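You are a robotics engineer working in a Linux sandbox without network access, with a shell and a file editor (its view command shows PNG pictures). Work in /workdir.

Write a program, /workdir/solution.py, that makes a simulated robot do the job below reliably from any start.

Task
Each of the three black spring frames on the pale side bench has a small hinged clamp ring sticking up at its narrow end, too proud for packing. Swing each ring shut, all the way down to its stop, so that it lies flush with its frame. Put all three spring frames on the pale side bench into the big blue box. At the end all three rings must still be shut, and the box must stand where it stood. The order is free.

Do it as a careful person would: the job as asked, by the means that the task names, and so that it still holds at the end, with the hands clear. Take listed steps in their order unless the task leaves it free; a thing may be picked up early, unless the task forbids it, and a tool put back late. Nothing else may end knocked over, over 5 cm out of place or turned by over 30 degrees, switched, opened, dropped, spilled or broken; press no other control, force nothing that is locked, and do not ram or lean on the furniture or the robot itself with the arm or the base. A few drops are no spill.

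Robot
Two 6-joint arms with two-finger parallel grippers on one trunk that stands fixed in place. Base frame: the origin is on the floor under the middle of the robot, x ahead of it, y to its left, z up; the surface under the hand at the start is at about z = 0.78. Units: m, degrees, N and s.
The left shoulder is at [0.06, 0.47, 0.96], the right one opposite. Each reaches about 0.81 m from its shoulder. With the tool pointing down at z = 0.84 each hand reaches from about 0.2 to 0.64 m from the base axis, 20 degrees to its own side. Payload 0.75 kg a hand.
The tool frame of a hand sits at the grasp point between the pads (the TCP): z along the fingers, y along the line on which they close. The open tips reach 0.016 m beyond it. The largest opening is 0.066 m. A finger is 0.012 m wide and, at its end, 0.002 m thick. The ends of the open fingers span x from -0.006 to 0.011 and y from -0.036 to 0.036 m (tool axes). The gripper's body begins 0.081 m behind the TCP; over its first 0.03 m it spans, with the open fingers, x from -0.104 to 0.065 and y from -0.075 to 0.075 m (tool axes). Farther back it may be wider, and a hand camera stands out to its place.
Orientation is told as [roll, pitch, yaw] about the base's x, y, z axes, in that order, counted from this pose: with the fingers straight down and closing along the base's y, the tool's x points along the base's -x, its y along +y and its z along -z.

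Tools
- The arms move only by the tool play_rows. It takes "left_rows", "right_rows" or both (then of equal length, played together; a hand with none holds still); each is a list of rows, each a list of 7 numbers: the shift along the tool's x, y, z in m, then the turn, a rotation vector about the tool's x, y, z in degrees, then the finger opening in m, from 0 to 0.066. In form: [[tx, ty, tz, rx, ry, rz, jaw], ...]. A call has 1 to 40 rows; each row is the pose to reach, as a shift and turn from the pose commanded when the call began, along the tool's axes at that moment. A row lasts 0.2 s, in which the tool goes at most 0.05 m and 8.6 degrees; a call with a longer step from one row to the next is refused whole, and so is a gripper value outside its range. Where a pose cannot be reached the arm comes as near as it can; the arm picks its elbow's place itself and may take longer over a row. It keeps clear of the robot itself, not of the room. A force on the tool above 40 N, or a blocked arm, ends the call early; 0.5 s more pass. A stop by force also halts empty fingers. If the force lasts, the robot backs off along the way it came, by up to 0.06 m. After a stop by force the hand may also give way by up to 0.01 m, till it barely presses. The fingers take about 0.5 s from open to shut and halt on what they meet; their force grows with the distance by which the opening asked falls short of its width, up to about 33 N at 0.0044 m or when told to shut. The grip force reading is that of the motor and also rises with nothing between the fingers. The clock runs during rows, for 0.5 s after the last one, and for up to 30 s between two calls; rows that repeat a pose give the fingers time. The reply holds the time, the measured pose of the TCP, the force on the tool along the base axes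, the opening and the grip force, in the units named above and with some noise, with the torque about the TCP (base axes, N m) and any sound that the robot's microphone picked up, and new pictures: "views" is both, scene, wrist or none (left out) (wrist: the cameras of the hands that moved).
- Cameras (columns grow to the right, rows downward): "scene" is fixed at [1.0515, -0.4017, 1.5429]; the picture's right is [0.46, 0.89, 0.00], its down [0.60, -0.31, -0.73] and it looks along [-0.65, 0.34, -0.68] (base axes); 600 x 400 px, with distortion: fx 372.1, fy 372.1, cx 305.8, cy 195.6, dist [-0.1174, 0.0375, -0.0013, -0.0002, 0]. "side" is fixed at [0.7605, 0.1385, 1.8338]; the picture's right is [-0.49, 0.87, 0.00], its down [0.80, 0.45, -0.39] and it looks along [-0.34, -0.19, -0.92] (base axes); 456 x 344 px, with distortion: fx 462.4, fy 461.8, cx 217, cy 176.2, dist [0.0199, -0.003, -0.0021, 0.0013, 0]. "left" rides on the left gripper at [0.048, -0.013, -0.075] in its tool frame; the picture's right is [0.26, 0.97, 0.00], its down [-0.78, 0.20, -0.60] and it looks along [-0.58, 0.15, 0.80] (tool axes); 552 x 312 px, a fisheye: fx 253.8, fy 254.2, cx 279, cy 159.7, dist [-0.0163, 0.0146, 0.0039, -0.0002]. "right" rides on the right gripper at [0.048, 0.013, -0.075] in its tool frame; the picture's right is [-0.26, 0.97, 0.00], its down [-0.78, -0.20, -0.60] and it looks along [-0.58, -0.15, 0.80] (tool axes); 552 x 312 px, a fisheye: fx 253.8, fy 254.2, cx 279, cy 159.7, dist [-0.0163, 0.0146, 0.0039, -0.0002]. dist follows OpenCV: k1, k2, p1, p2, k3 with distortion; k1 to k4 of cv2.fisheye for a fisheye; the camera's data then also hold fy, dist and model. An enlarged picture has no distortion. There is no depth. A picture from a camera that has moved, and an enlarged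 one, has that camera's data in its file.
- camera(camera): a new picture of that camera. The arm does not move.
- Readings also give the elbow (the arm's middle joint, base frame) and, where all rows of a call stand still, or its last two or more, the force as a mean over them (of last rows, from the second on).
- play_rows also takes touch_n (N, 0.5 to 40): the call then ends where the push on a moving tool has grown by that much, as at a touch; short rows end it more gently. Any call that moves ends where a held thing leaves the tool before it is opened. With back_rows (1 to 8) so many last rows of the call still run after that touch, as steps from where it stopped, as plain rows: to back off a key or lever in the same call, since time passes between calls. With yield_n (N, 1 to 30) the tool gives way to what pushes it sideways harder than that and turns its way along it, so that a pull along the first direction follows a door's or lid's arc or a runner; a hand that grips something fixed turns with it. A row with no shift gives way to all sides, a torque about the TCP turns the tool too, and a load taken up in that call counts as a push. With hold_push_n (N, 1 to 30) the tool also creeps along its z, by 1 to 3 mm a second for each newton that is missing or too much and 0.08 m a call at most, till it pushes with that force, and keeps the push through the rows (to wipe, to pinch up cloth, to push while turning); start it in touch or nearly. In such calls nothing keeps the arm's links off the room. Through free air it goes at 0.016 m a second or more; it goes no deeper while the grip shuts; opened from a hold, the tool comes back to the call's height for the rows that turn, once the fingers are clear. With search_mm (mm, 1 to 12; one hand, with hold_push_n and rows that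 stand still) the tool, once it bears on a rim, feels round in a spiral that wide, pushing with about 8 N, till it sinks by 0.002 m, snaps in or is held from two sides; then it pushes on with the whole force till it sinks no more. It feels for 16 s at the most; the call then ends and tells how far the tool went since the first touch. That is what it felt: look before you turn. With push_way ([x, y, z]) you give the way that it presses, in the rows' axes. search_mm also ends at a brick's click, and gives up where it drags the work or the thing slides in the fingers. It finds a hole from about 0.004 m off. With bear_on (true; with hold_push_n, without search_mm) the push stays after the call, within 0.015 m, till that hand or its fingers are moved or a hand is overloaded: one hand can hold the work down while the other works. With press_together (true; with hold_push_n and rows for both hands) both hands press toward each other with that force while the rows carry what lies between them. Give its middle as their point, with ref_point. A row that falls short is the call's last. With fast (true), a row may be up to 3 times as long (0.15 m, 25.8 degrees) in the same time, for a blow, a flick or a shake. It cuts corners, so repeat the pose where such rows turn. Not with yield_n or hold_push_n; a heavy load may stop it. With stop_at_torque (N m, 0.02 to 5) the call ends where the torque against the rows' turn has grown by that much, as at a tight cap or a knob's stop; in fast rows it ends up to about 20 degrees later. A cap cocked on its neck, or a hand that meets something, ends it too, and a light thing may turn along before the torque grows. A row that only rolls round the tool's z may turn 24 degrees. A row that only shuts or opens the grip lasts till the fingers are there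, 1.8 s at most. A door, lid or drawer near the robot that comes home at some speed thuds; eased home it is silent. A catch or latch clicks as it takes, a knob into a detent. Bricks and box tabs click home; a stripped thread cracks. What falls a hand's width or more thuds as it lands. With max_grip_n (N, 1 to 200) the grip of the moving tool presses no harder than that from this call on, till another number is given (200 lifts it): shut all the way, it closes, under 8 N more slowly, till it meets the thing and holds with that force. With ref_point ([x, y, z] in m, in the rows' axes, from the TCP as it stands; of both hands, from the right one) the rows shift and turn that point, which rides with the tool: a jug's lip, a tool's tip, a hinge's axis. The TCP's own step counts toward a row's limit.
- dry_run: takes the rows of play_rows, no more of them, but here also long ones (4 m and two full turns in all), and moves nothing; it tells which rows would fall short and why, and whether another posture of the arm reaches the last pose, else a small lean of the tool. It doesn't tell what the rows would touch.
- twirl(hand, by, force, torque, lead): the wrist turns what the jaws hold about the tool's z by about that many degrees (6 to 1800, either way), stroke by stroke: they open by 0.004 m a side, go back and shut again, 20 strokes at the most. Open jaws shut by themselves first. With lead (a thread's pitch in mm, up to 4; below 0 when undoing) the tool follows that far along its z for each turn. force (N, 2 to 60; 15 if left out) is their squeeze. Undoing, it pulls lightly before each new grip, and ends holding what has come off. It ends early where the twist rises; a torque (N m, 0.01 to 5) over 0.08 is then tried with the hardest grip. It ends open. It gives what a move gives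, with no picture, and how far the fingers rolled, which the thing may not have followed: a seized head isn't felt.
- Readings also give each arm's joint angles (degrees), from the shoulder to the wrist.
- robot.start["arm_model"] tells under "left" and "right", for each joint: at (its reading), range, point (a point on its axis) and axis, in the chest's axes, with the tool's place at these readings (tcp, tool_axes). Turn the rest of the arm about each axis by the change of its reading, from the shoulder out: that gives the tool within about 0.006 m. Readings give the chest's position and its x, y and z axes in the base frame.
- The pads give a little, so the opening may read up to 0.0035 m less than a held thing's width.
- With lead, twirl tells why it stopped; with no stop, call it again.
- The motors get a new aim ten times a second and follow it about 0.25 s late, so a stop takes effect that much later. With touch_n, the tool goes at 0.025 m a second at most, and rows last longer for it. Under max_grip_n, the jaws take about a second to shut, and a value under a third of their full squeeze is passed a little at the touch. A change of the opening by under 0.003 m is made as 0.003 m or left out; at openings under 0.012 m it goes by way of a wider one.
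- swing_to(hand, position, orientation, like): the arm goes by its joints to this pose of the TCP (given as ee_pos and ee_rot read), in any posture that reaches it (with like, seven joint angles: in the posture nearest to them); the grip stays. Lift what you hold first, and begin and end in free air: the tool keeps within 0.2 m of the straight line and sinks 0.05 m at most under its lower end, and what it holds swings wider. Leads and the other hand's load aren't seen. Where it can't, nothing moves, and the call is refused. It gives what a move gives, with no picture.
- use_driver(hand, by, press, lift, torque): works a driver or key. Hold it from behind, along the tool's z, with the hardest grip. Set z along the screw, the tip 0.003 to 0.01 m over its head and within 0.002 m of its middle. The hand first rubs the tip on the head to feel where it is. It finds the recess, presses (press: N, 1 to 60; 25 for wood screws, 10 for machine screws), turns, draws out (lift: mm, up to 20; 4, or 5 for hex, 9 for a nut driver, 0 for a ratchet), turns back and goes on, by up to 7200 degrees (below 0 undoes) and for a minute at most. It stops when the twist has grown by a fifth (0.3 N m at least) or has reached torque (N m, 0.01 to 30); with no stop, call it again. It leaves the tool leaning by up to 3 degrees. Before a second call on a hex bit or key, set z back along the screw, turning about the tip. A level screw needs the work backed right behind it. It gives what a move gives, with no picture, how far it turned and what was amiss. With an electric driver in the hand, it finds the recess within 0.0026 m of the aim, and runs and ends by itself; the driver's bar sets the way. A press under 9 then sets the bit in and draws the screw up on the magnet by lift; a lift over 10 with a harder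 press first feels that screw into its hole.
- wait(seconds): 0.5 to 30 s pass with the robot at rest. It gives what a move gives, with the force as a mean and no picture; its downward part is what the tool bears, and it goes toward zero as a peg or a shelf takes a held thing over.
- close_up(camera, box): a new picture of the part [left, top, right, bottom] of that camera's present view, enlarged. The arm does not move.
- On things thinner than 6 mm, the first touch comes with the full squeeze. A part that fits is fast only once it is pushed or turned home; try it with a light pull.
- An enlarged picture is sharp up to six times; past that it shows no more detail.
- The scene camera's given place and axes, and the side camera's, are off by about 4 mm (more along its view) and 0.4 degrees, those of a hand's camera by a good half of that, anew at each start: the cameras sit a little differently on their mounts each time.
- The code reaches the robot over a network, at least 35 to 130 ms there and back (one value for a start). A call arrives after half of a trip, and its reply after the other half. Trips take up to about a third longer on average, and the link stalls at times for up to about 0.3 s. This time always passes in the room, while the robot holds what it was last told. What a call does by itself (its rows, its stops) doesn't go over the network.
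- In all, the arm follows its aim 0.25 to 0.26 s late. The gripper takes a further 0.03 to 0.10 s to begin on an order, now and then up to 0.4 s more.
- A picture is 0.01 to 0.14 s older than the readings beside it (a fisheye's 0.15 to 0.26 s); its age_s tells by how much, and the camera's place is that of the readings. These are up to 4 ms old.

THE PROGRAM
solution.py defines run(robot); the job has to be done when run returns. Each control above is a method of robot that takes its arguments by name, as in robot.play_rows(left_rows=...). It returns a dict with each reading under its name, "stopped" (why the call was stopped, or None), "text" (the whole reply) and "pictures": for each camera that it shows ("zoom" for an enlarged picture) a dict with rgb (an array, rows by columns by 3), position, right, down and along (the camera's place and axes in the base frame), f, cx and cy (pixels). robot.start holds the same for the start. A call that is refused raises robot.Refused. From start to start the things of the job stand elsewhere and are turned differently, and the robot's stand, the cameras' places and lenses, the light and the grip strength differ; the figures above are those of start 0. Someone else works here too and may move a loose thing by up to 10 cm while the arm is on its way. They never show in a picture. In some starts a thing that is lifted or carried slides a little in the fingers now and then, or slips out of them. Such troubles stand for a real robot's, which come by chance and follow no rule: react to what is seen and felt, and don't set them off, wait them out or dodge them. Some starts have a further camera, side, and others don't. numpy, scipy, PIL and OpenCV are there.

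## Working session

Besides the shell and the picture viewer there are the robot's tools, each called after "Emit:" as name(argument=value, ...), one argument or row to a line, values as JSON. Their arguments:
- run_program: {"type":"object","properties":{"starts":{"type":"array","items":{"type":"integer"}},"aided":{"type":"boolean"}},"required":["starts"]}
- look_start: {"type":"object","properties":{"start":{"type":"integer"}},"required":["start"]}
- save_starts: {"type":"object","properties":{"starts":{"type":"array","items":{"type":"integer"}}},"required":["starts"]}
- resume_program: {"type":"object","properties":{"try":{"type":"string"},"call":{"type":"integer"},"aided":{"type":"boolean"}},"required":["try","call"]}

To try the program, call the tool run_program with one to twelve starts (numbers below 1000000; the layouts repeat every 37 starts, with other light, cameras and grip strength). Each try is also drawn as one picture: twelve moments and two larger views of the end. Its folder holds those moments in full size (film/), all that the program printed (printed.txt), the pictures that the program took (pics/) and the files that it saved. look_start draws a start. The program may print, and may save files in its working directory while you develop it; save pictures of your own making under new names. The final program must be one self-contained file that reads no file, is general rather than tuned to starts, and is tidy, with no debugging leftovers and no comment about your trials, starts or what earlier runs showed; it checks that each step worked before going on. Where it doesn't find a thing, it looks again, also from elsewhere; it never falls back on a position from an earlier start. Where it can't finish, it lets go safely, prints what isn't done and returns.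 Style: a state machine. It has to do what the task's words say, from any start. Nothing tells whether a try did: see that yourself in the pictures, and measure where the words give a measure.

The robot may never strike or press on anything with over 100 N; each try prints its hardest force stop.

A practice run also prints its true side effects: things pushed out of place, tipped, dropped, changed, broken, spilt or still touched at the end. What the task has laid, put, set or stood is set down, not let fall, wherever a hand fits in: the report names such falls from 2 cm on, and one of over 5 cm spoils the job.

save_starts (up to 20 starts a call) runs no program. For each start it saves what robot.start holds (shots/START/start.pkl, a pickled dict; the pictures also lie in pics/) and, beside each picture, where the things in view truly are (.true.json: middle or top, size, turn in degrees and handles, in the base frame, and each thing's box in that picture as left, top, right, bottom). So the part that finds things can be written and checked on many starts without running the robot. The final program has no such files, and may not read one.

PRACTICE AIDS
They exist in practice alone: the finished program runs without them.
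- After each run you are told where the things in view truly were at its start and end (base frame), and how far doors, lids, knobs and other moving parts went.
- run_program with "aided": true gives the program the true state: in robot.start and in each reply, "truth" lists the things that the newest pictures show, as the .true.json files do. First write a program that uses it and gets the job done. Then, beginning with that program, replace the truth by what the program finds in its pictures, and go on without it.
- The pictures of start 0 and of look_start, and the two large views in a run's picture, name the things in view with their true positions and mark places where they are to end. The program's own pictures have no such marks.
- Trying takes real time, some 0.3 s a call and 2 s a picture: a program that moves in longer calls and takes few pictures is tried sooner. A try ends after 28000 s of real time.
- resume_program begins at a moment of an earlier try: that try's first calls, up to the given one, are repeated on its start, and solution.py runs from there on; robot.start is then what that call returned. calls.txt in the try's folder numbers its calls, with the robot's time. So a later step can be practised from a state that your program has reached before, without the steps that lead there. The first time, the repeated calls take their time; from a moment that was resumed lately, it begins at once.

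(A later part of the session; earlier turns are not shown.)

```bash
cd /workdir && sed -n 1,330p src/h_job.py
```

```text
# ---------------------------------------------------------------- the job

FRAME_COUNT = 3
MOST_SETBACKS, MOST_SEARCHES, MOST_TASKS, MOST_PRESSES = 16, 3, 60, 6
SHUT, NEARLY_SHUT = 4.0, 12.0       # ring angles, as seen
HELD_WIDTHS, RAILS_WIDTH = (0.03, 0.064), 0.053
BENCH_LOW, BENCH_HIGH = np.array([0.18, -0.62]), np.array([0.7, 0.6])
LOOKOUTS = [(0.33, 0.36), (0.33, -0.36), (0.33, 0.12), (0.33, -0.12),
            (0.5, 0.42), (0.5, -0.42), (0.24, 0.0), (0.26, 0.46), (0.26, -0.46)]


class Setback(Exception):
    """A step did not work; the state machine backs off and chooses anew."""


@dataclass
class Task:
    frame: Frame
    arm: Arm
    stance: np.ndarray = None       # the tool in the frame's axes
    target: np.ndarray = None       # where the frame is to stand; None to shut its ring
    into_box: bool = False
    route: np.ndarray = None        # the tool's poses that lead a frame which lies on its back


def route_task(frame, arm, route, stances):
    return Task(frame, arm, stances[0], route[-1], route=(route @ stances)[1:])


class Packer:
    """The state machine. Each state is a method that returns the next one."""

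    def __init__(self, robot):
        self.robot, self.rng, self.survey = robot, np.random.default_rng(0), Survey()
        self.arms = [Arm(robot, name, self.survey) for name in ("left", "right")]
        self.box, self.watched, self.frames = None, None, []
        self.ground = np.zeros((0, 2))      # points that are known to be bench
        self.task, self.tasks, self.setbacks, self.searches = None, 0, 0, 0

    @property
    def boxed(self):
        return [frame for frame in self.frames if frame.boxed]

    @property
    def waiting(self):
        return [frame for frame in self.frames if not frame.boxed]

    @property
    def missing(self):
        return FRAME_COUNT - sum(not frame.doubtful for frame in self.frames)

    # -- moving

    def room(self, arm, without=None, low=JOINT_LOW):
        width = np.max(np.abs(self.ground[:, 1]) + 0.09, initial=0.6)
        return Room(arm, self.box.place, [frame for frame in self.frames if frame is not without], width, low)

    def rooms(self, without=None, low=JOINT_LOW):
        return [self.room(arm, without, low) for arm in self.arms]

    def way(self, arm, start, goal):
        room = self.room(arm, None if arm.held is None else self.task.frame)
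        path = find_way(room, start, goal, arm.held)
        if path is None:
            raise Setback("no free way")
        note("  way", arm.name, len(path), "rows, clear", room.clearance(path, arm.held).min() / MM, "elbow", path[:, 2].min())
        return path

    def drive(self, arm, path):
        if not arm.follow(path) or arm.miss(path[-1]) > 0.03:
            lost = arm.held is not None and not self.holds(arm)
            raise Setback("the frame has left the hand" if lost else "the arm was stopped on its way")

    def go(self, arm, joints):
        """Goes to these joints round all that is known, with the other arm at rest."""
        for other in self.arms:
            if other is not arm:
                self.park(other)
        self.drive(arm, self.way(arm, arm.joints, joints))

    def park(self, arm):
        if span(arm.joints, arm.rest) > 0.04:
            self.drive(arm, self.way(arm, arm.joints, arm.rest))

    def glide(self, arm, tools, step, tolerance=None):
        """Goes straight through these poses; with a tolerance, works off the rest in free air."""
        path = arm.line(tools, step)
        self.drive(arm, path)
        if tolerance:
            arm.settle(path[-1], tolerance)

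    def arrival(self, height):
        """The held frame's pose so high over its target, tilted if it has slid and the hand lacks room."""
        arm, target = self.task.arm, self.task.target
        slid = rotation_vector(target[:3, :3] @ (self.task.stance @ arm.held)[:3, :3] @ target[:3, :3].T) * (1, 1, 0)
        shares = np.linspace(0, 1, 6)
        places = np.array([nudged(target, np.r_[0, 0, 0, share * slid]) for share in shares])
        ease = self.room(arm, self.task.frame, STRETCHED_LOW).ease(places @ inverse(arm.held))
        return raised(places[np.argmax(np.minimum(ease, ENOUGH / 2) - shares * MM)], height)

    def way_to_target(self):
        arm = self.task.arm
        return self.way(arm, arm.joints, arm.setting(self.arrival(HOVER), most=arm.setting(self.arrival(0))[1] - 0.6))

    def sink(self, height):
        """Lowers the held frame to this height over its target; tells whether it went freely."""
        arm = self.task.arm
        joints = arm.setting(self.arrival(height), least=arm.joints[1] + 0.2)
        free = arm.follow(np.linspace(arm.joints, joints, int(arm.miss(joints) / 0.005) + 3)[1:])
        if free and height > 0 and arm.miss(joints) < 8 * MM:
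            arm.learn(joints)
        return free

    # -- looking

    def fixed_view(self, camera):
        return View(self.robot.camera(camera=camera)["pictures"][camera])

    def view_of(self, arm, aim, distance, near=None, marks=np.zeros((0, 3)), side=np.zeros(3), unlike=None):
        """A picture of a point, from the fitting posture nearest to the given joints; None if there is none."""
        postures = viewpoints(self.room(arm), arm.mount, aim, distance, marks, side)
        if unlike is not None:
            postures = postures[np.abs(postures[:, 5] - unlike[5]) > 70]
        if not len(postures):
            return None
        self.go(arm, postures[np.argmin(span(arm.joints if near is None else near, postures))])
        return arm.look()

    def inspect(self, arm, frame, near=None):
        """Measures a frame and its ring from near by, and from elsewhere if that fails.
        From the wide end a shut ring looks much like a half open one, so a lowered ring is seen from the other."""
        for distance, unlike in ((0.23, False), (0.3, True)):
            view = self.view_of(arm, apply(frame.place, MIDDLE), distance, near, apply(frame.place, OUTLINE[:, :3]),
                                frame.place[:3, 1] * (frame.ring < 60), arm.joints if unlike else None)
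            if view is None:
                continue
            sighting = sight_frame(view, frame.place, frame.ring)
            if sighting := self.recognise(view, frame, sighting, sighting.certain):
                frame.ring = sighting.ring
                frame.shut &= frame.ring < SHUT or frame.presses >= MOST_PRESSES
                return
        raise Setback("the frame is not where it was")

    def glance(self, arm, frame):
        """Measures where a frame stands from where the hand is; tells whether it was seen."""
        view = arm.look()
        sighting = fit_frame(view, frame.place, frame.ring, KNOWN_RING_FIT)
        return bool(self.recognise(view, frame, sighting, sighting.sure))

    def seen_in_box(self, view, frame, guess):
        """The same for a frame in the box, where shade and the other frames blur its outline."""
        view.expose_for_blue()
        sighting = fit_frame(view, guess, frame.ring, KNOWN_RING_FIT)
        return bool(self.recognise(view, frame, sighting, sighting.sure)) or sighting.likely

    def recognise(self, view, frame, sighting, trusted):
        """Updates a frame from a trusted sighting at its last place, or else from a search round there."""
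        note("  sight", desc(sighting), "| was", desc(Sighting(frame.place, frame.ring)))
        low, high = frame.place[:2, 3] - 0.13, frame.place[:2, 3] + 0.13
        for sighting in [sighting] if trusted else sight_frames(view, low, high, 2, frame.z, frame.attitude):
            if self.frame_at(sighting) in (None, frame) and frame.seen(view, sighting):
                note("   taken", desc(sighting), "surprise", self.survey.surprise, self.survey.state[view.index] * ([1] * 6 + [1000] * 3 + [1] * 3))
                return sighting
        return None

    def collect_frames(self, view, spot, attitude):
        low, high = np.maximum(BENCH_LOW, spot - 0.3), np.minimum(BENCH_HIGH, spot + 0.3)
        for sighting in sight_frames(view, low, high, FRAME_COUNT, BENCH_Z, attitude):
            note("  found", desc(sighting))
            if frame := self.frame_at(sighting):
                frame.seen(view, sighting)
            elif self.missing and (frame := Frame(self.survey, sighting.place)).seen(view, sighting):
                self.frames.append(frame)

    def frame_at(self, sighting):
        """The known frame that this must be, since no other would find room so near it."""
        near = [frame for frame in self.frames if gap(frame.place, sighting.place)[0] < 0.09]
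        return min(near, key=lambda frame: gap(frame.place, sighting.place)[0], default=None)

    def measure_box(self, view):
        sighting = sight_box(view, self.box.place)
        note("  box", desc(sighting), "| was", desc(Sighting(self.box.place, 0)), sighting.spread is not None and np.sqrt(np.diag(sighting.spread)) * np.repeat([1000, 1], 3))
        firm = sighting.support > 0.6 and np.all(np.diag(sighting.spread) < np.repeat([4 * MM, 1.0], 3) ** 2)
        return firm and self.box.seen(view, sighting)

    def box_shift(self):
        """How the box has moved since it was last watched by the fixed camera; None if it hasn't."""
        camera, place = self.watched
        view = self.fixed_view(camera)
        sighting = sight_box(view, place, STANDING_FIT[:6])
        if sighting.support < 0.4 and (guess := search_box(view)) is not None:
            turned = 180 * (abs(wrap(yaw_of(guess) - yaw_of(place))) > 90)
            sighting = sight_box(view, guess @ upright(0, 0, turned, 0), STANDING_FIT[:6])
        note("  box watch", desc(sighting), "| was", desc(Sighting(place, 0)))
        shift = upright(*sighting.place[:2, 3], yaw_of(sighting.place)) @ inverse(upright(*place[:2, 3], yaw_of(place)))
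        corners = apply(place, np.c_[CORNERS * BOX_OUTER, np.zeros(5)])
        moved = sighting.support > 0.4 and np.linalg.norm(apply(shift, corners) - corners, axis=1).max() > 0.015
        return shift if moved else None

    def holds(self, arm):
        return arm.jaw < OPEN and HELD_WIDTHS[0] < arm.read("gripper_width") < HELD_WIDTHS[1]

    def measure_hold(self):
        """Checks that the frame is in the hand, finds how it sits there, and tells where it is."""
        arm = self.task.arm
        if not self.holds(arm):
            raise Setback("nothing in the hand")
        view = arm.look()
        for pivoted in (0, 15, -15, 30, -30, 45, -45):
            guess = arm.tool @ pose(rotation=turn("y", pivoted)) @ arm.held
            sighting = fit_frame(view, guess, self.task.frame.ring, KNOWN_RING_FIT)
            note("  hold", pivoted, desc(sighting), "in hand", change_between(inverse(self.task.stance), inverse(arm.tool) @ sighting.place) * np.repeat([1000, 1], 3), arm.read("gripper_width") / MM)
            if sighting.sure:
                arm.held = inverse(arm.tool) @ sighting.place
                break
        return arm.tool @ arm.held

    # -- states: getting to know the bench

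    def find_box(self):
        """Takes the arms out of the way and tries one camera after the other."""
        for arm in self.arms:
            arm.swing(arm.rest)
        for camera in ("scene", "side", "left", "right"):
            if camera in self.robot.start["pictures"]:
                view = self.fixed_view(camera)
                guess = search_box(view)
                if guess is not None and (sighting := sight_box(view, guess, STANDING_FIT[:6])).support > 0.4:
                    self.box, self.watched = Thing(self.survey, sighting.place, ROUGH), (camera, sighting.place)
                    return self.find_frames
        raise Setback("the box is not in sight")

    def find_frames(self):
        """Looks the bench over, spot by spot, till all frames are known; from other sides after a vain search."""
        last_seen = [self.task.arm.tool[:2, 3]] if self.task else []
        self.task = None
        for spot in np.array(last_seen + LOOKOUTS):
            if not self.missing:
                break
            arm = self.arms[int(spot[1] < 0)]
            posture = np.r_[arm.side * -15, arm.rest[1:5], (0, 110, -110)[self.searches % 3]]
            view = self.view_of(arm, np.r_[spot, BENCH_Z], 0.42 - 0.04 * self.searches, posture)
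            for attitude in (ON_FEET, ON_BACK) if self.tasks else (ON_FEET,):
                if view and self.missing:
                    self.collect_frames(view, spot, attitude)
        if self.missing and not self.waiting:
            self.searches += 1
            return self.find_frames if self.searches < MOST_SEARCHES else self.finish
        return self.choose if len(self.ground) else self.calibrate

    def calibrate(self):
        """Each hand sees a frame with its wrist turned several ways, and then the box."""
        for arm in self.arms:
            frame = min(self.frames, key=lambda frame: abs(frame.place[1, 3] - 0.25 * arm.side))
            self.task = Task(frame, arm)
            for forearm, wrist in ((30, -110), (0, 0), (-30, 110)):
                self.inspect(arm, frame, np.r_[arm.joints[:3], forearm, arm.joints[4], wrist])
            for distance in (0.55, 0.42):
                view = self.view_of(arm, apply(self.box.place, (0, 0, 0.1)), distance, np.r_[arm.joints[:3], 0, 80, 0])
                if view:
                    self.measure_box(view)
        self.ground = apply(self.box.place, np.c_[CORNERS * BOX_BASE, np.zeros(5)])[:, :2]
        return self.choose

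    # -- states: choosing

    def choose(self):
        """All rings come first, while the frames stand within easy reach; then the packing.
        A frame that has fallen on its back waits till the others are out of the way."""
        self.task, self.tasks, waiting = None, self.tasks + 1, self.waiting
        if self.missing and not waiting:
            return self.find_frames
        if not waiting or self.tasks > MOST_TASKS:
            return self.finish
        standing = [frame for frame in waiting if frame.attitude is ON_FEET]
        self.ground = np.vstack([self.ground, *(apply(frame.place, OUTLINE[:4, :3])[:, :2] for frame in standing)])
        if open_rings := [frame for frame in standing if not frame.shut]:
            self.task = self.plan_ring(open_rings)
        elif standing:
            self.task = self.plan_packing(standing)
        for frame in waiting:
            if self.task is None and frame.attitude is ON_BACK:
                self.task = self.plan_turning(frame) or self.plan_sliding(frame)
        if self.task is None:
            raise Setback("no frame can be reached")
        note("TASK", self.task.arm.name, desc(Sighting(self.task.frame.place, self.task.frame.ring)), "tilt", tilt_of(self.task.stance[:3, :3] @ TOOL_DOWN), None if self.task.target is None else desc(Sighting(self.task.target, 0)), self.task.into_box)
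        return self.approach

    def free_places(self, frame, count):
        others = [other for other in self.frames if other is not frame]
        return bench_places(self.ground, self.box.place, others, frame.place, self.rng)[:count]

    def plan_ring(self, frames):
        ease = np.array([ring_ease(self.rooms(frame), frame.place, frame.ring) for frame in frames])
        distance = [[gap(frame.place, arm.tool)[0] for arm in self.arms] for frame in frames]
        k, hand, stance = where_best(ease - 0.004 * np.array(distance)[..., None])
        note("ring ease", ease.max(axis=2).ravel() / MM)
        if ease[k, hand, stance] > ENOUGH / 2:
            return Task(frames[k], self.arms[hand], over_ring(RING_STANCES[stance], RING_UP, RING_HOVER))
        return self.plan_shift(frames, lambda frame, places: best_of(ring_ease(self.rooms(frame), places, frame.ring)))

    def plan_packing(self, frames):
        later = max(FRAME_COUNT - 1 - len(self.boxed), 0)
        places, worth = box_places(self.rooms(low=STRETCHED_LOW), self.box.place, self.boxed, later, self.rng)
        worth[..., FIRMNESS < 0.5] = -1.0       # too loose for the way into the box
        if worth.max(initial=-1.0) <= LEAST:
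            return None
        fitting = worth >= min(worth.max() - 0.1 * abs(worth.max()), 9 * MM)
        ease = np.array([lifting_ease(self.rooms(frame), frame.place) for frame in frames])
        direct = np.where(fitting & (ease[:, None] > ENOUGH), worth + 0.1 * ease[:, None] + 3 * MM * FIRMNESS, -1.0)
        note("packing", len(places), worth.max() / MM, direct.max() / MM, fitting.sum(axis=0).ravel())
        if direct.max() > LEAST:
            k, place, hand, hold = where_best(direct)
            return Task(frames[k], self.arms[hand], GRASPS[hold], places[place], True)
        grasps = fitting.any(axis=0)
        return self.plan_hand_over(frames, grasps) or self.plan_hand_over(frames, grasps.any(axis=1, keepdims=True))

    def plan_hand_over(self, frames, grasps):
        """A move on the bench after which a frame can be lifted in one of these ways, given by arm and grasp."""
        return self.plan_shift(frames, lambda frame, places: best_of(
            np.where(grasps, lifting_ease(self.rooms(frame), places), -1.0)))

    def plan_shift(self, frames, suitability):
        """A move on the bench that brings one of these frames where the next step suits it."""
        best, task = 0.0, None
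        for frame in frames:
            places = self.free_places(frame, 250)
            suits = suitability(frame, places)
```

```bash
cd /workdir && sed -n 330,600p src/h_job.py
```

```text
            suits = suitability(frame, places)
            places, suits = places[suits > 0], suits[suits > 0]
            ease = np.minimum(lifting_ease(self.rooms(frame), places), lifting_ease(self.rooms(frame), frame.place))
            way = np.linalg.norm(places[:, :2, 3] - frame.place[:2, 3], axis=1)
            worth = ease * FIRMNESS * (suits / (1 + 2 * way))[:, None, None]
            if worth.max(initial=0.0) > best:
                place, hand, hold = where_best(worth)
                best, task = worth.max(), Task(frame, self.arms[hand], GRASPS[hold], places[place])
        return task

    def plan_turning(self, frame):
        ease = turning_ease(self.rooms(frame), self.ground, frame.place[None])[0]
        hand, hold = where_best(ease)
        note("turning ease", ease.ravel() / MM)
        if ease[hand, hold] < ENOUGH / 2:
            return None
        return route_task(frame, self.arms[hand], frame.place @ TURNING, PINCHES[hold])

    def plan_sliding(self, frame):
        """Slides a frame on its back, held by one of its springs, to or toward where it can be turned over."""
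        rooms, places = self.rooms(frame), self.free_places(frame, 1000) @ ON_BACK
        goals = places[best_of(turning_ease(rooms, self.ground, places)) > ENOUGH]
        grasps = SPRING_GRASPS[np.max([room.ease(frame.place @ SPRING_GRASPS[:, 0]) for room in self.rooms()], 0) > 0]
        note("sliding", len(goals), len(grasps))
        if not len(goals) or not len(grasps):
            return None
        places = np.vstack([some[some[:, :3, 0] @ frame.place[:3, 0] > -0.3][:50] for some in (goals, places)])
        routes = np.array([sliding_route(frame.place, place) for place in places])
        left = np.array([apart(place, goals).min() for place in places])
        worth = route_ease(rooms, routes, grasps) / (1 + 2 * apart(frame.place, places) + 50 * left)[:, None, None]
        k, hand, hold = where_best(worth)
        note("sliding worth", worth.max() / MM, left[k] / MM)
        return route_task(frame, self.arms[hand], routes[k], grasps[hold]) if worth.max() > 0 else None

    # -- states: working on a frame

    def approach(self):
        """Sees the frame from near by, and again from just above it."""
        frame, arm, planned = self.task.frame, self.task.arm, self.task.frame.place
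        hover = inverse(planned) @ raised(planned @ self.task.stance, 0 if self.task.target is None else 1.5 * HOVER)
        self.inspect(arm, frame, arm.linkage.solve(frame.place @ hover))
        if gap(planned, frame.place)[0] > 0.012 or self.task.into_box and not frame.shut:
            return self.choose
        joints = arm.linkage.solve(frame.place @ hover)
        self.go(arm, joints)
        arm.learn(joints)
        if not self.glance(arm, frame):
            self.inspect(arm, frame)
            self.go(arm, arm.linkage.solve(frame.place @ hover))
        if gap(planned, frame.place)[0] > 0.015:
            return self.choose
        if self.task.target is not None:
            return self.take if self.task.route is None else self.right
        return self.swing_ring if frame.ring > NEARLY_SHUT else self.seat_ring

    def stroke(self, angles, firmness):
        """Leads the shut fingertips along the ring's edge at these angles, pressing on it.
        Tells how high over the shut ring they came to rest."""
        frame, arm, stance = self.task.frame, self.task.arm, self.task.stance[:3, :3]
        planned = frame.place
        arm.grip(0.0)
        self.glide(arm, [planned @ over_ring(stance, angles[0], 0.008)], 0.008, 2 * MM)
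        if not self.glance(arm, frame) or gap(planned, frame.place)[0] > 5 * MM:
            raise Setback("the frame has been moved")
        depth = firmness * max(3.8 * MM, 0.025 * arm.reach(arm.joints) - 1.5 * MM)      # a stretched arm is softer
        arm.follow(arm.line(frame.place @ over_ring(stance, angles, -depth), 0.004))
        tip = apply(inverse(frame.place) @ arm.tool, FINGERTIP) - PIVOT - RING_EDGE
        note("  pressed", angles[0], tip / MM, "depth", depth / MM, arm.read("contact_force"))
        self.glide(arm, [raised(arm.tool, 0.045)], 0.012)
        arm.grip(OPEN)
        self.survey.loosen(frame.index, ROUGH)
        frame.ring, frame.presses = 0.0, frame.presses + 1
        frame.shut = frame.presses >= MOST_PRESSES
        return tip[2]

    def swing_ring(self):
        """Drags the ring round by its top; the push from above keeps the light frame from sliding."""
        self.stroke(np.linspace(min(self.task.frame.ring, RING_UP), 0, 16), 1.0)
        return self.choose

    def seat_ring(self):
        """Presses the lowered ring straight down, and feels whether it stops flush with the frame."""
        height = self.stroke([0.0], 1.1)
        self.task.frame.shut |= -5 * MM < height < 4 * MM
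        return self.choose

    def right(self):
        """Leads a frame that lies on its back along its route, and sees where it has got to."""
        frame, arm, target = self.task.frame, self.task.arm, self.task.target
        opening, widths = (PINCH_OPENING, PINCH_WIDTHS) if attitude_of(target) is ON_FEET else (OPEN, SPRING_WIDTHS)
        arm.grip(opening)
        self.glide(arm, [raised(frame.place @ self.task.stance, 0.024)], 0.008, 2 * MM)
        self.glide(arm, [frame.place @ self.task.stance], 0.006)
        note("  at pinch", change_between(frame.place @ self.task.stance, arm.tool)[:3] / MM, arm.read("contact_force"))
        arm.grip(0.0)
        note("  pinched", arm.read("gripper_width") / MM)
        if not widths[0] < arm.read("gripper_width") < widths[1]:
            raise Setback("the fingers did not get hold of the frame")
        self.glide(arm, self.task.route, 0.008)
        note("  routed", arm.read("gripper_width") / MM, change_between(self.task.route[-1], arm.tool)[:3] / MM, arm.read("contact_force"))
        arm.grip(opening)
        self.glide(arm, [raised(arm.tool, 1.5 * HOVER)], 0.012)
        arm.grip(OPEN)
        frame.moved_to(target)
        self.inspect(arm, frame)
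        return self.choose

    def take(self):
        """Grips the frame across its rails, lifts it a little and sees that it has come along."""
        frame, arm, stance = self.task.frame, self.task.arm, self.task.stance
        planned = frame.place
        self.glide(arm, [raised(planned @ stance, 0.024)], 0.008, 2 * MM)
        self.glide(arm, [planned @ stance], 0.006)
        self.survey.loosen(frame.index, ROUGH / 5)
        if not self.glance(arm, frame) or gap(arm.tool, frame.place @ stance)[0] > 6 * MM:
            raise Setback("the fingers did not get round the frame")
        note("  at grasp", (inverse(frame.place) @ arm.tool)[:3, 3] / MM)
        arm.grip(0.0)
        for _ in range(2):
            if arm.read("gripper_width") > RAILS_WIDTH:     # the pads sit on the hinge's discs
                note("  on the discs", arm.read("gripper_width") / MM)
                arm.grip(OPEN)
                self.glide(arm, [pose(-3 * MM * frame.place[:3, 1]) @ arm.tool], 0.003)
                arm.grip(0.0)
        if not self.holds(arm) or arm.read("gripper_width") > RAILS_WIDTH:
            raise Setback("the fingers did not get hold of the rails")
        arm.held = inverse(stance)
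        self.glide(arm, [raised(arm.tool, HOVER)], 0.01)
        self.measure_hold()
        return self.carry if self.task.into_box else self.lower

    def carry(self):
        """Takes the frame as far as it stays higher than the box's rim, and checks hold and box there."""
        arm, path = self.task.arm, self.way_to_target()
        lowest = apply(arm.linkage.tool(path) @ arm.held, LOAD[:, :3])[..., 2].min(axis=1)
        gate = np.flatnonzero(lowest > BENCH_Z + BOX_RIM + 0.015).max(initial=0)
        self.drive(arm, path[:gate + 1])
        arm.learn(path[gate])
        self.measure_hold()
        if (shift := self.box_shift()) is None:
            return self.lower
        self.watched = self.watched[0], shift @ self.watched[1]
        for thing in (self.box, *self.boxed):
            thing.moved_to(shift @ thing.place)
        raise Setback("the box has been moved")

    def lower(self):
        """Brings the frame to just above its target, going by how it now sits in the hand."""
        arm, path = self.task.arm, self.way_to_target()
        self.drive(arm, path)
        arm.learn(path[-1])
        self.measure_hold()
        self.sink(0.012)
        return self.set_down

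    def set_down(self):
        """Lowers the frame till it is seen to stand."""
        arm, target = self.task.arm, self.task.target
        for depth in (0.005, 0.012):
            self.sink(-depth)
            place = self.measure_hold()
            note("  down", change_between(target, place) * np.repeat([1000, 1], 3), arm.read("contact_force"))
            if place[2, 3] < target[2, 3] + 3 * MM and tilt_of(place) < 3:
                break
        if place[2, 3] > target[2, 3] + (0.03 if self.task.into_box else 0.012):
            raise Setback("the frame does not come down")
        return self.release

    def release(self):
        """Lets go, sees where the frame stands, and takes the hand clear."""
        frame, arm, target = self.task.frame, self.task.arm, self.task.target
        place = arm.tool @ arm.held
        arm.grip(OPEN)
        arm.held = None
        frame.moved_to(upright(*place[:2, 3], yaw_of(place), target[2, 3]))
        if not self.task.into_box:
            self.glance(arm, frame)
            self.glide(arm, [raised(arm.tool, HOVER)], 0.01)
            return self.choose
        frame.boxed, frame.doubtful = True, not self.seen_in_box(arm.look(), frame, place)
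        clear = arm.line([raised(arm.tool, HOVER)], 0.01)
        self.drive(arm, np.vstack([clear, self.way(arm, clear[-1], arm.rest)]))
        return self.confirm if frame.doubtful else self.choose

    def confirm(self):
        """Looks into the box for a frame that has not been seen standing there."""
        frame, arms = self.task.frame, sorted(self.arms, key=lambda arm: arm is not self.task.arm)
        for arm, distance in itertools.product(arms, (0.28, 0.36)):
            view = self.view_of(arm, apply(frame.place, MIDDLE), distance, marks=apply(frame.place, OUTLINE[:, :3]))
            if view and self.seen_in_box(view, frame, frame.place):
                frame.doubtful = False
                break
        return self.choose

    # -- states: after a setback, and at the end

    def recover(self):
        """A held frame goes back where it came from; else the hand backs off and the frame is sought anew."""
        self.setbacks += 1
        if self.setbacks > MOST_SETBACKS:
            return self.finish
        if self.task is None:
            return self.find_frames if self.box else self.find_box
        frame, arm = self.task.frame, self.task.arm
        if arm.held is not None and self.holds(arm):
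            self.task.target, self.task.into_box = frame.place, False
            if gap(arm.tool @ arm.held, frame.place)[0] > HOVER:
                return self.lower
            if arm.joints[1] > arm.lifting_shoulder - 6:
                arm.lifting_shoulder -= 5
            return self.set_down
        fell_at = None if arm.held is None else arm.tool @ arm.held
        self.back_off(arm)
        if fell_at is not None and np.all(np.abs(apply(inverse(self.box.place) @ fell_at, MIDDLE)[:2]) < BOX_INNER):
            frame.moved_to(upright(*fell_at[:2, 3], yaw_of(fell_at), BENCH_Z + BOX_FLOOR))
            frame.boxed = frame.doubtful = True
            return self.confirm
        if frame in self.waiting:
            self.frames.remove(frame)
        return self.find_frames

    def back_off(self, arm):
        arm.grip(OPEN)
        arm.held = None
        if arm.tool[2, 3] < BENCH_Z + 0.16:
            arm.follow(arm.line([raised(arm.tool, 0.035)], 0.012))

    def finish(self):
        """Lets go of whatever is still held as low as it gets, parks the arms and tells what is not done."""
        for arm in self.arms:
            with suppress(Setback, self.robot.Refused):
                if arm.held is not None:
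                    height = (arm.tool @ arm.held)[2, 3] - BENCH_Z
                    for _ in range(int(height / 0.015) + 1):
                        path = arm.line([raised(arm.tool, -0.015)], 0.005)
                        if not arm.follow(path) or arm.miss(path[-1]) > 0.009:
                            break
                if arm.jaw < OPEN:
                    self.back_off(arm)
                if self.box:
                    self.park(arm)
        shut = sum(frame.shut and frame.ring < SHUT for frame in self.frames)
        packed = sum(not frame.doubtful for frame in self.boxed)
        undone = [f"{FRAME_COUNT - count} {what}" for count, what in
                  ((shut, "ring(s) not seen shut"), (packed, "frame(s) not seen in the box")) if count < FRAME_COUNT]
        if self.box and self.box_shift() is not None:
            undone.append("the box is out of place")
        print("Not done: " + "; ".join(undone) if undone else "Done: all rings are shut and all frames are in the box.")
        return None


def run(robot):
    packer = Packer(robot)
    state = packer.find_box
    while state:
        note("STATE", state.__name__, max(arm.reading["t"] for arm in packer.arms), clock())
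        try:
            state = state()
        except (Setback, robot.Refused, ValueError) as setback:
            print("Setback:", setback)
            note("SETBACK", setback)
            state = None if state == packer.finish else packer.recover
```

```bash
cd /workdir && cat src/f_room.py src/g_plan.py src/g_right.py
```

```text
# ---------------------------------------------------------------- keeping clear

def cuboid_edges(low, high, spacing):
    corners = np.array(list(itertools.product(*zip(low, high))), float)
    edges = [polyline(corners[[i, i | bit]], spacing) for i in range(8) for bit in (1, 2, 4) if not i & bit]
    return np.unique(np.vstack(edges), axis=0)


def hand_shape():
    finger = np.array([[2, 35, 12, 5], [6, 37, 0, 6], [11, 39, -15, 7], [16, 42, -32, 8],
                       [21, 44, -50, 10], [18, 45, -66, 10]]) * MM
    fingers = np.vstack([finger * (x, y, 1, 1) for x in (-1, 1) for y in (-1, 1)])
    rail = spheres(cuboid_edges((-24, -71, -97), (24, 71, -79), 15), 5)
    housing = spheres(cuboid_edges((-99, -17, -130), (-62, 17, -87), 20), 7)
    others = np.array([[53, -14, -82, 12], [53, 14, -82, 12], [0, 0, -116, 27]]) * MM
    return np.vstack([fingers, rail, housing, others])


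def link_shape(start, end, half_width, radius):
    return np.vstack([spheres(polyline([(0, y, start), (0, y, end)], 14), radius) for y in (-half_width, half_width)])


def coarse_frame():
    """A few large spheres: those that make the frame's outline from above, and all."""
    outline = np.vstack([spheres(np.c_[SPRINGS / MM, np.full(4, 35)], 23.5),
                         spheres(polyline([(-29, 14, 74), (29, 14, 74)], 20), 14),
                         spheres([(0, 40, 74), (-25, -30, 66), (25, -30, 66), (-18, -64, 60), (18, -64, 60)], 10)])
    ends = [spheres(np.c_[SPRINGS / MM, np.full(4, z)], radius) for z, radius in ((9, 9), (22, 22), (58, 10))]
    return outline, np.vstack([outline, *ends])


HAND = hand_shape()
OUTLINE, LOAD = coarse_frame()
WRIST = link_shape(10, 62, 13, 17)
FOREARM = np.vstack([link_shape(0, -90, 10, 20), spheres(polyline([(0, 0, -110), (0, 0, -260)], 25), 32)])


def cuboid_distance(points, low, high):
    beyond = np.maximum(np.subtract(low, points), points - high)
    return np.linalg.norm(np.maximum(beyond, 0), axis=-1) + np.minimum(beyond.max(axis=-1), 0)


def wall_distance(points):
    """From points in the box's own axes to its walls."""
    sideways = np.maximum(cuboid_distance(points[..., :2], -BOX_OUTER, BOX_OUTER),
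                          np.min(BOX_INNER - np.abs(points[..., :2]), axis=-1))
    over = points[..., 2] - BOX_RIM
    return np.hypot(np.maximum(sideways, 0), np.maximum(over, 0)) + np.minimum(np.maximum(sideways, over), 0)


FIELD_CELL, FIELD_LOW, FIELD_HIGH = 0.004, np.array([-0.14, -0.14, -0.06]), np.array([0.14, 0.14, 0.16])
SLAB = (-0.3, -0.61, 0.7), (0.185, 0.61, 0.838)     # the robot's own foot
POST = (-0.3, -0.08, 0.7), (0.08, 0.08, 1.9)        # and its trunk
FAR = 0.2


def frame_field():
    """The distance from a frame, on a grid in its axes."""
    axes = (np.arange(a, b + FIELD_CELL / 2, FIELD_CELL) for a, b in zip(FIELD_LOW, FIELD_HIGH))
    grid = np.stack(np.meshgrid(*axes, indexing="ij"), axis=-1)
    field = np.full(grid.shape[:3], FAR)
    for *centre, radius in LOAD:
        field = np.minimum(field, np.linalg.norm(grid - centre, axis=-1) - radius)
    return field


FIELD = frame_field()
FOOTPRINT = FIELD.min(axis=2)


def look_up(field, points):
    """Distances from a frame for points in its axes, in space or (with FOOTPRINT) seen from above."""
    cells = (points - FIELD_LOW)[..., :field.ndim] / FIELD_CELL
    near = np.all((cells > 0) & (cells < np.subtract(field.shape, 1)), axis=-1)
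    distance = np.full(near.shape, FAR)
    distance[near] = map_coordinates(field, cells[near].T, order=1)
    return distance


def spacing(place, others):
    """The gaps, seen from above, between a frame and each of an array of others."""
    return np.min(look_up(FOOTPRINT, apply(inverse(place) @ others, OUTLINE[:, :3])) - OUTLINE[:, 3], axis=-1)


class Room:
    """What one arm has to keep clear of."""

    def __init__(self, arm, box, frames, width, low=JOINT_LOW):
        self.linkage, self.side, self.width, self.low = arm.linkage, arm.side, width, low
        self.lifting_shoulder = arm.lifting_shoulder
        self.to_box = inverse(box)
        self.to_frames = [inverse(frame.place) for frame in frames]
        self.rings = [apply(frame.place, (0, 0.016, 0.095)) for frame in frames if not frame.shut]

    def distance(self, points):
        """From points to the nearest obstacle, counting as such the other arm and all beyond the bench."""
        in_box = apply(self.to_box, points)
        x, y, z = np.moveaxis(points, -1, 0)
        beside_box = cuboid_distance(in_box[..., :2], -BOX_OUTER, BOX_OUTER)
        unexplored = np.maximum(np.maximum(0.58 - x, 0.1 - beside_box), z - 1.02)
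        other_arm = np.maximum(self.side * y + 0.37, 1.1 - z)
        near = [wall_distance(in_box), cuboid_distance(points, *SLAB), cuboid_distance(points, *POST),
                self.width - np.abs(y), unexplored, other_arm]
        near += [look_up(FIELD, apply(to_frame, points)) for to_frame in self.to_frames]
        near += [np.linalg.norm(points - ring, axis=-1) - 0.018 for ring in self.rings]
        return np.min(near, axis=0)

    def spheres(self, joints, held=None):
        """Centres and radii of the spheres that make up forearm, hand and load."""
        links, shapes = list(self.linkage.chain(joints)), [FOREARM, WRIST, HAND]
        if held is not None:
            links.append(links[-1] @ held)
            shapes.append(LOAD)
        points = [apply(link, shape[:, :3]) for link, shape in zip(links, shapes)]
        return np.concatenate(points, axis=-2), np.vstack(shapes)[:, 3]

    def clearance(self, joints, held=None, floor=BENCH_Z):
        points, radii = self.spheres(joints, held)
        return np.min(np.minimum(self.distance(points), points[..., 2] - floor) - radii, axis=-1)

    def ease(self, tools):
        """For each pose of the tool the margin that is left, of room and of reach; below 0 if none."""
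        joints = self.linkage.solve(tools)
        ok = slack(joints, self.low) > 0
        ease, joints = np.full(ok.shape, -1.0), joints[ok]
        reach = np.minimum(5 + 1.5 * slack(joints, self.low), 0.35 * joints[:, 2] - 3) * MM
        ease[ok] = np.minimum(self.clearance(joints), reach)
        return ease


# ---------------------------------------------------------------- finding a way

JOINT_LEVERS = np.array([8, 8, 6, 3, 3, 1.7]) * MM


def span(a, b):
    """About how far the hand moves between two sets of joints."""
    return np.linalg.norm((b - a) * JOINT_LEVERS, axis=-1)


def resampled(path, step):
    gone = np.cumsum(np.r_[0, span(path[:-1], path[1:]) + 1e-9])
    marks = np.linspace(0, gone[-1], int(gone[-1] / step) + 3)
    return np.transpose([np.interp(marks, gone, column) for column in path.T])


def relax(room, path, held):
    """One step that shortens a path while pushing it off obstacles and keeping the load level.
    An empty hand travels high; a load stays near the bench where it can, so that a fall would be short."""
    gone = np.cumsum(np.r_[0, span(path[:-1], path[1:])])
    floor = BENCH_Z + np.minimum(0.6 * np.minimum(gone, gone[-1] - gone), 0.1 if held is None else 0.02)
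    variants = path + np.vstack([np.zeros(6), 0.05 * np.eye(6)])[:, None]
    points, radii = room.spheres(variants, held)
    nearest = np.argsort(np.minimum(room.distance(points[0]), points[0, ..., 2] - floor[:, None]) - radii)[:, :10]
    points = np.take_along_axis(points, nearest[None, ..., None], axis=2)
    gaps = np.minimum(room.distance(points), points[..., 2] - floor[:, None]) - radii[nearest]
    strains = [0.006 * np.exp((0.015 - np.maximum(gaps, 0)) / 0.009) * (1 - np.minimum(gaps, 0) / 0.009),
               0.01 * np.maximum(np.maximum(STRETCHED_LOW + 3 - variants, variants - JOINT_HIGH + 2), 0)]
    if held is not None:
        strains.append(0.08 * (room.linkage.tool(variants) @ held)[..., :2, 2])
    strains = np.concatenate(strains, axis=-1)
    slopes = np.moveaxis(strains[1:] - strains[0], 0, 1) / 0.05
    inner = len(path) - 2
    tension = np.kron(2.05 * np.eye(inner) - np.eye(inner, k=1) - np.eye(inner, k=-1), np.diag(JOINT_LEVERS ** 2))
    firmness = tension + block_diag(*(slopes @ np.swapaxes(slopes, 1, 2))[1:-1])
    pull = (slopes @ strains[0, ..., None])[1:-1, :, 0] - np.diff(path, 2, axis=0) * JOINT_LEVERS ** 2
    step = np.linalg.solve(firmness, pull.ravel()).reshape(-1, 6)
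    step /= np.maximum(span(0, step) / 0.012, 1)[:, None]
    return resampled(path - np.pad(step, ((1, 1), (0, 0))), 0.014)


def find_way(room, start, goal, held):
    """Joints row by row along a roomy path, slower where it is tight; None if there is no path."""
    ends = np.array([start, goal])
    least = min(2 * MM, room.clearance(ends, held).min() - 2 * MM)
    lowest = room.spheres(ends, held)[0][..., 2].min(axis=1) - BENCH_Z
    drafts = []
    for level in (0.03, 0.07, 0.12, 0.17, 0.22, 0.28):
        out, back = (room.linkage.solve(pose(np.linspace((0, 0, 0), (0, 0, max(level - low, 0)), 5)) @ tool)
                     for tool, low in zip(room.linkage.tool(ends), lowest))
        corners = np.vstack([start, np.clip(np.vstack([out[1:], back[:0:-1]]), STRETCHED_LOW, JOINT_HIGH), goal])
        draft = resampled(corners, 0.014)
        drafts.append((np.maximum(least - room.clearance(draft, held), 0).sum() + 0.02 * level, draft))
    for _, path in sorted(drafts, key=lambda entry: entry[0])[:3]:
        for _ in range(25):
            path = relax(room, path, held)
        path = resampled(path, 0.003)
        clearance = room.clearance(path, held)
        if clearance.min() > least:
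            steps = np.clip(0.8 * clearance, *((0.009, 0.04) if held is None else (0.006, 0.028)))
            return paced(path, room.linkage.tool(path), steps)
    return None


def paced(path, tools, steps):
    """Those joints of a fine path between which the hand moves by these steps, and less near the ends."""
    moves = np.linalg.norm(np.diff(apply(tools, HAND[::8, :3]), axis=0), axis=-1).max(axis=1)
    gone = np.cumsum(np.r_[0, moves + 1e-9])
    steps = np.minimum(steps, 0.008 + 0.5 * np.minimum(gone, gone[-1] - gone))
    rows = np.cumsum(np.diff(gone, prepend=0) / steps)
    return path[np.searchsorted(rows, np.linspace(0, rows[-1], int(rows[-1]) + 2)[1:])]


# ---------------------------------------------------------------- choosing places and grasps

HOVER = 0.03
STACK = 0.069       # how much higher a frame stands on another's caps
LEAST, ENOUGH, PLENTY = -3 * MM, 6 * MM, 12 * MM    # margins round the padded shapes


def leaning(tilt, facing):
    """The tool's axes in a frame's: closing along the hinge, leaning toward the wide end by tilt."""
    return turn("x", tilt) @ turn("z", 90 * facing) @ TOOL_DOWN


def grasp(tilt, facing=1):
    """The tool in a frame's axes, across both rails, with the pads near enough the balance point to hold."""
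    y, z = (-21, 70) if tilt > 20 else (-10.5, 73.5) if tilt > -10 else (-14, 73.5)
    return pose((0, y * MM, z * MM), leaning(tilt, facing))


GRASP_WAYS = [(tilt, 1) for tilt in (0, 12, 22, 30, 36, 41, 46, 50, -8)] + [(tilt, -1) for tilt in (0, -8, -16)]
GRASPS = np.array([grasp(*way) for way in GRASP_WAYS])
# How well each grasp keeps the frame from pivoting between the pads.
FIRMNESS = np.interp([tilt for tilt, _ in GRASP_WAYS], (-16, -8, 0, 22, 30), (0.1, 0.6, 0.8, 0.85, 1))
RING_TILTS = np.repeat([0, 12, -12, 24], 2)
RING_STANCES = [leaning(tilt, facing) for tilt, facing in zip(RING_TILTS, itertools.cycle((1, -1)))]
RING_EDGE = np.array([0, 36.5, 9.3]) * MM       # the far upper edge of the shut ring, from the pivot
RING_HOVER = 0.022
FINGERTIP = np.array([0, 0, 0.016])


def over_ring(stance, angles, height):
    """Tool poses, in a frame's axes, with the fingertips so high over the ring's edge at these angles."""
    edges = PIVOT + about(0, np.radians(angles)) @ RING_EDGE
    return pose(edges + (0, -2 * MM, height) - stance @ FINGERTIP, stance)


def grasp_ease(rooms, places):
    """Margins, by place, arm and grasp, for coming down to a frame from the hover."""
    tools, eases = places[..., None, :, :] @ GRASPS, []
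    for room in rooms:
        ease = room.ease(tools)
        free = ease > LEAST
        ease[free] = np.minimum(ease[free], room.ease(raised(tools[free], HOVER)))
        eases.append(np.minimum(ease, PLENTY))
    return np.stack(eases, axis=-2)


def strength(rooms, tools):
    """A margin that stands for how well each arm can lift there: the farther the shoulder leans out, the less."""
    beyond = np.stack([room.linkage.solve(tools)[..., 1] - room.lifting_shoulder for room in rooms], axis=-2)
    return np.interp(beyond, (-4, 0, 8, 30), (PLENTY, ENOUGH, MM, 0))


def lifting_ease(rooms, places):
    """Margins, by place, arm and grasp, for picking a frame up."""
    return np.minimum(grasp_ease(rooms, places), strength(rooms, places[..., None, :, :] @ GRASPS))


def ring_ease(rooms, places, angle):
    """Margins, by place, arm and stance, for shutting a ring that stands at this angle.
    Leaning fingertips start a raised ring best, upright ones seat a lowered ring best."""
    key_poses = [(over_ring(stance, RING_UP, RING_HOVER), *over_ring(stance, (RING_UP, 0), -5 * MM))
                 for stance in RING_STANCES]
    tools = places[..., None, None, :, :] @ np.array(key_poses)
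    ease = np.stack([room.ease(tools).min(axis=-1) for room in rooms], axis=-2)
    return np.minimum(ease, PLENTY - 0.1 * MM * np.abs(RING_TILTS - (10 if angle > 60 else 1)))


def best_of(ease):
    return ease.max(axis=(-2, -1))


def where_best(values):
    return np.unravel_index(np.argmax(values), values.shape)


def floor_places(rooms, box, boxed, rng):
    """Free poses on the box's floor, with their margins by place, arm and grasp."""
    x, y, yaw = np.meshgrid(np.arange(-126, 127, 6) * MM, np.arange(-54, 55, 6) * MM, np.arange(0, 360, 10))
    places = rng.permutation(upright(x.ravel(), y.ravel(), yaw.ravel(), BOX_FLOOR))
    gaps = np.min(BOX_INNER - np.abs(apply(places, OUTLINE[:4, :3])[..., :2]), axis=(1, 2)) - OUTLINE[0, 3]
    places, gaps = box @ places[gaps > 0], gaps[gaps > 0]
    for frame in boxed:
        gaps = np.minimum(gaps, spacing(frame.place, places))
    places, gaps = places[gaps > LEAST], gaps[gaps > LEAST]
    ease = np.full((len(places), len(rooms), len(GRASPS)), -1.0)
    for first in range(0, len(places), 300):
        part = slice(first, first + 300)
        ease[part] = np.minimum(grasp_ease(rooms, places[part]), gaps[part, None, None])
        if np.sum(best_of(ease) > ENOUGH) > 700:
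            break
    kept = np.argsort(-best_of(ease))[:min(1600, np.sum(best_of(ease) > LEAST))]
    return places[kept], ease[kept]


def room_for_two_more(places, ease, stack_ease):
    """For each place the best margin left for a second frame on the floor and a third on either."""
    margins, best = np.zeros(len(places)), best_of(ease)
    tools = places @ GRASPS[ease.max(axis=1).argmax(axis=1)]
    for k, place in enumerate(places):
        others = np.flatnonzero(np.linalg.norm(places[:, :2, 3] - place[:2, 3], axis=1) > 0.11)
        margin = np.min([best[others], spacing(place, places[others]),
                         np.maximum(stack_ease[others], stack_ease[k])], axis=0)
        top = np.argsort(-margin)[:8]
        hand = look_up(FIELD, apply(inverse(place) @ tools[others[top]], HAND[:, :3])) - HAND[:, 3]
        margins[k] = np.minimum(margin[top], hand.min(axis=1)).max(initial=-1.0)
    return margins


def box_places(rooms, box, boxed, later, rng):
    """Places in the box and their worth, by place, arm and grasp, with so many frames to come later.
    The arms' reach allows two frames on the floor; a third may have to stand on one, feet on caps."""
    places, ease = floor_places(rooms, box, boxed, rng)
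    stacks = [raised(frame.place, STACK) for frame in boxed if frame.z < BENCH_Z + STACK and not frame.doubtful]
    stacks = np.reshape([place for place in stacks if all(gap(place, frame.place)[0] > 0.05 for frame in boxed)],
                        (-1, 4, 4))
    stack_ease = grasp_ease(rooms, stacks)
    if not later or not len(places):
        return np.concatenate([places, stacks]), np.concatenate([ease, np.minimum(stack_ease, 0.3 * stack_ease)])
    outlook = np.maximum(best_of(grasp_ease(rooms, raised(places, STACK))), stack_ease.max(initial=-1.0))
    if later > 1:
        outlook = room_for_two_more(places, ease, outlook)
    return places, 0.9 * np.minimum(ease, np.maximum(outlook, LEAST)[:, None, None]) + 0.1 * ease


def on_ground(ground, places):
    """Whether all feet stand among these points, which are known to be bench."""
    hull = ConvexHull(ground).equations
    return np.max(apply(places, OUTLINE[:4, :3])[..., :2] @ hull[:, :2].T + hull[:, 2], axis=(1, 2)) < 0.003


def bench_places(ground, box, others, near, rng):
    """Free poses on the bench, the nearer the likelier to come first."""
    x, y, yaw = rng.uniform((0.24, -0.5, 0), (0.52, 0.5, 360), (12000, 3)).T
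    places = upright(x, y, yaw)
    springs = apply(places, OUTLINE[:4, :3])
    gaps = cuboid_distance(apply(inverse(box), springs)[..., :2], -BOX_OUTER, BOX_OUTER).min(axis=1) - OUTLINE[0, 3]
    for frame in others:
        gaps = np.minimum(gaps, spacing(frame.place, places))
    places = places[on_ground(ground, places) & (gaps > PLENTY)]
    distance = np.linalg.norm(places[:, :2, 3] - near[:2, 3], axis=1)
    return places[np.argsort((distance + 0.05) * rng.uniform(size=len(places)))]


def viewpoints(room, mount, aim, distance, marks, side):
    """Postures from which the hand's camera sees a point over the fingers, with fewest marks hidden by the box
    and, if it can be, not from behind the point as told by the direction side."""
    ray = mount[:3, :3] @ (0, -0.31, 0.95)
    yaw, lean, heading = np.radians([*itertools.product(range(0, 360, 15), (8, 25, 42), range(0, 360, 45))]).T
    axes = about(2, heading) @ about(1, lean) @ about(2, yaw - heading) @ TOOL_DOWN
    axes = axes[(axes @ ray)[:, 2] < (-0.72 if distance < 0.35 else -0.55)]
    cameras = aim - distance * axes @ ray
    joints = room.linkage.solve(pose(cameras - axes @ mount[:3, 3], axes))
    joints, cameras = joints[slack(joints) > 0], cameras[slack(joints) > 0]
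    sight_lines = np.linspace(marks, cameras[:, None], 30)
    hidden = np.any(wall_distance(apply(room.to_box, sight_lines)) < 0.003, axis=0).sum(axis=-1)
    flaws = hidden + 0.5 * ((cameras - aim) @ side < 0)
    roomy = room.clearance(joints) > 0.03
    return joints[roomy & (flaws <= flaws[roomy].min(initial=np.inf))]


# ---------------------------------------------------------------- righting a frame that lies on its back
# A route is a series of poses of the frame; its stances are those of the tool, in the frame's axes.

CROSSBAR = np.array([0, -66, 59.6]) * MM    # the wire across the wide end; pinched, it serves as a hinge
ROLLER = np.array([0, 59.3, 35]) * MM       # between the narrow springs, on which the frame can roll
PINCH_OPENING, PINCH_DEPTH = 0.03, 0.009
PINCH_WIDTHS, SPRING_WIDTHS = (0.001, 0.009), (0.03, 0.05)
LAYING_ANGLES = range(90, -1, -15)


def rolled(angle):
    """A frame's pose, in the axes that it has when standing, with its wide end raised by this angle."""
    rotation = turn("x", -angle)
    return pose((0, ROLLER[1] - rotation[1] @ ROLLER, np.max(BODY[:, 3] - BODY[:, :3] @ rotation[2])), rotation)


def pinch(angle, facing):
    """The tool, pointing down at the crossbar of a frame that is rolled by this angle."""
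    return pose(CROSSBAR, turn("zx", (facing, angle)) @ TOOL_DOWN) @ pose((0, 0, PINCH_DEPTH) - FINGERTIP)


def turning_route():
    """Up by the crossbar till the frame just hangs, and down over its narrow springs like a page.
    These have to be pressed to the bench and rolled along it, or the frame stays standing on them."""
    footing = inverse(ON_BACK) @ upright(0, 0.085, 180, 0)
    laying = [pose((0, -np.interp(angle, (0, 45, 90), (0.05, 0.04, 0)), -np.interp(angle, (30, 60), (3 * MM, 9 * MM))))
              @ rolled(angle) for angle in LAYING_ANGLES]
    return np.vstack([[pose()], footing @ np.array([raised(rolled(90), 3 * MM), *laying])])


TURNING = turning_route()
PINCHES = np.array([[pinch(angle, facing) for angle in (360 - tilt_of(ON_BACK), 90, *LAYING_ANGLES)]
                    for facing in (0, 180)])
SPRING_GRASPS = np.array([[pose((*spring, 0.038), turn("yz", (lean, heading)))]
                          for spring in SPRINGS for heading in range(0, 360, 30) for lean in (-20, 0, 20)])


def apart(place, others):
    """How far a frame's springs move at the most from one place to each of the others."""
    return np.linalg.norm(apply(others, OUTLINE[:4, :3]) - apply(place, OUTLINE[:4, :3]), axis=-1).max(axis=-1)


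def sliding_route(start, goal):
    return np.array([blend(start, goal, share) for share in np.linspace(0, 1, 9)])


def route_ease(rooms, routes, stances):
    """Margins by route, arm and stances. A frame that starts out close to something has to move away from it."""
    load = np.min(rooms[0].distance(apply(routes, LOAD[:, :3])) - LOAD[:, 3], axis=-1)
    gone = np.linalg.norm(routes[..., :3, 3] - routes[:, :1, :3, 3], axis=-1)
    load = np.min(load + np.maximum(PLENTY - load[:, :1] - 0.4 * gone, 0), axis=1)
    ease = [[room.ease(raised(route @ stances, 2 * PLENTY)).min(axis=1) for room in rooms] for route in routes]
    return np.minimum(np.minimum(ease, PLENTY), load[:, None, None])


def turning_ease(rooms, ground, places):
    """Margins, by place, arm and pinch, for turning a frame from its back onto its feet."""
    routes = places[:, None] @ TURNING
    ease = np.minimum(route_ease(rooms, routes, PINCHES), strength(rooms, places[:, None] @ PINCHES[:, 0]))
    return np.where(on_ground(ground, routes[:, -1])[:, None, None], ease, -1.0)
```

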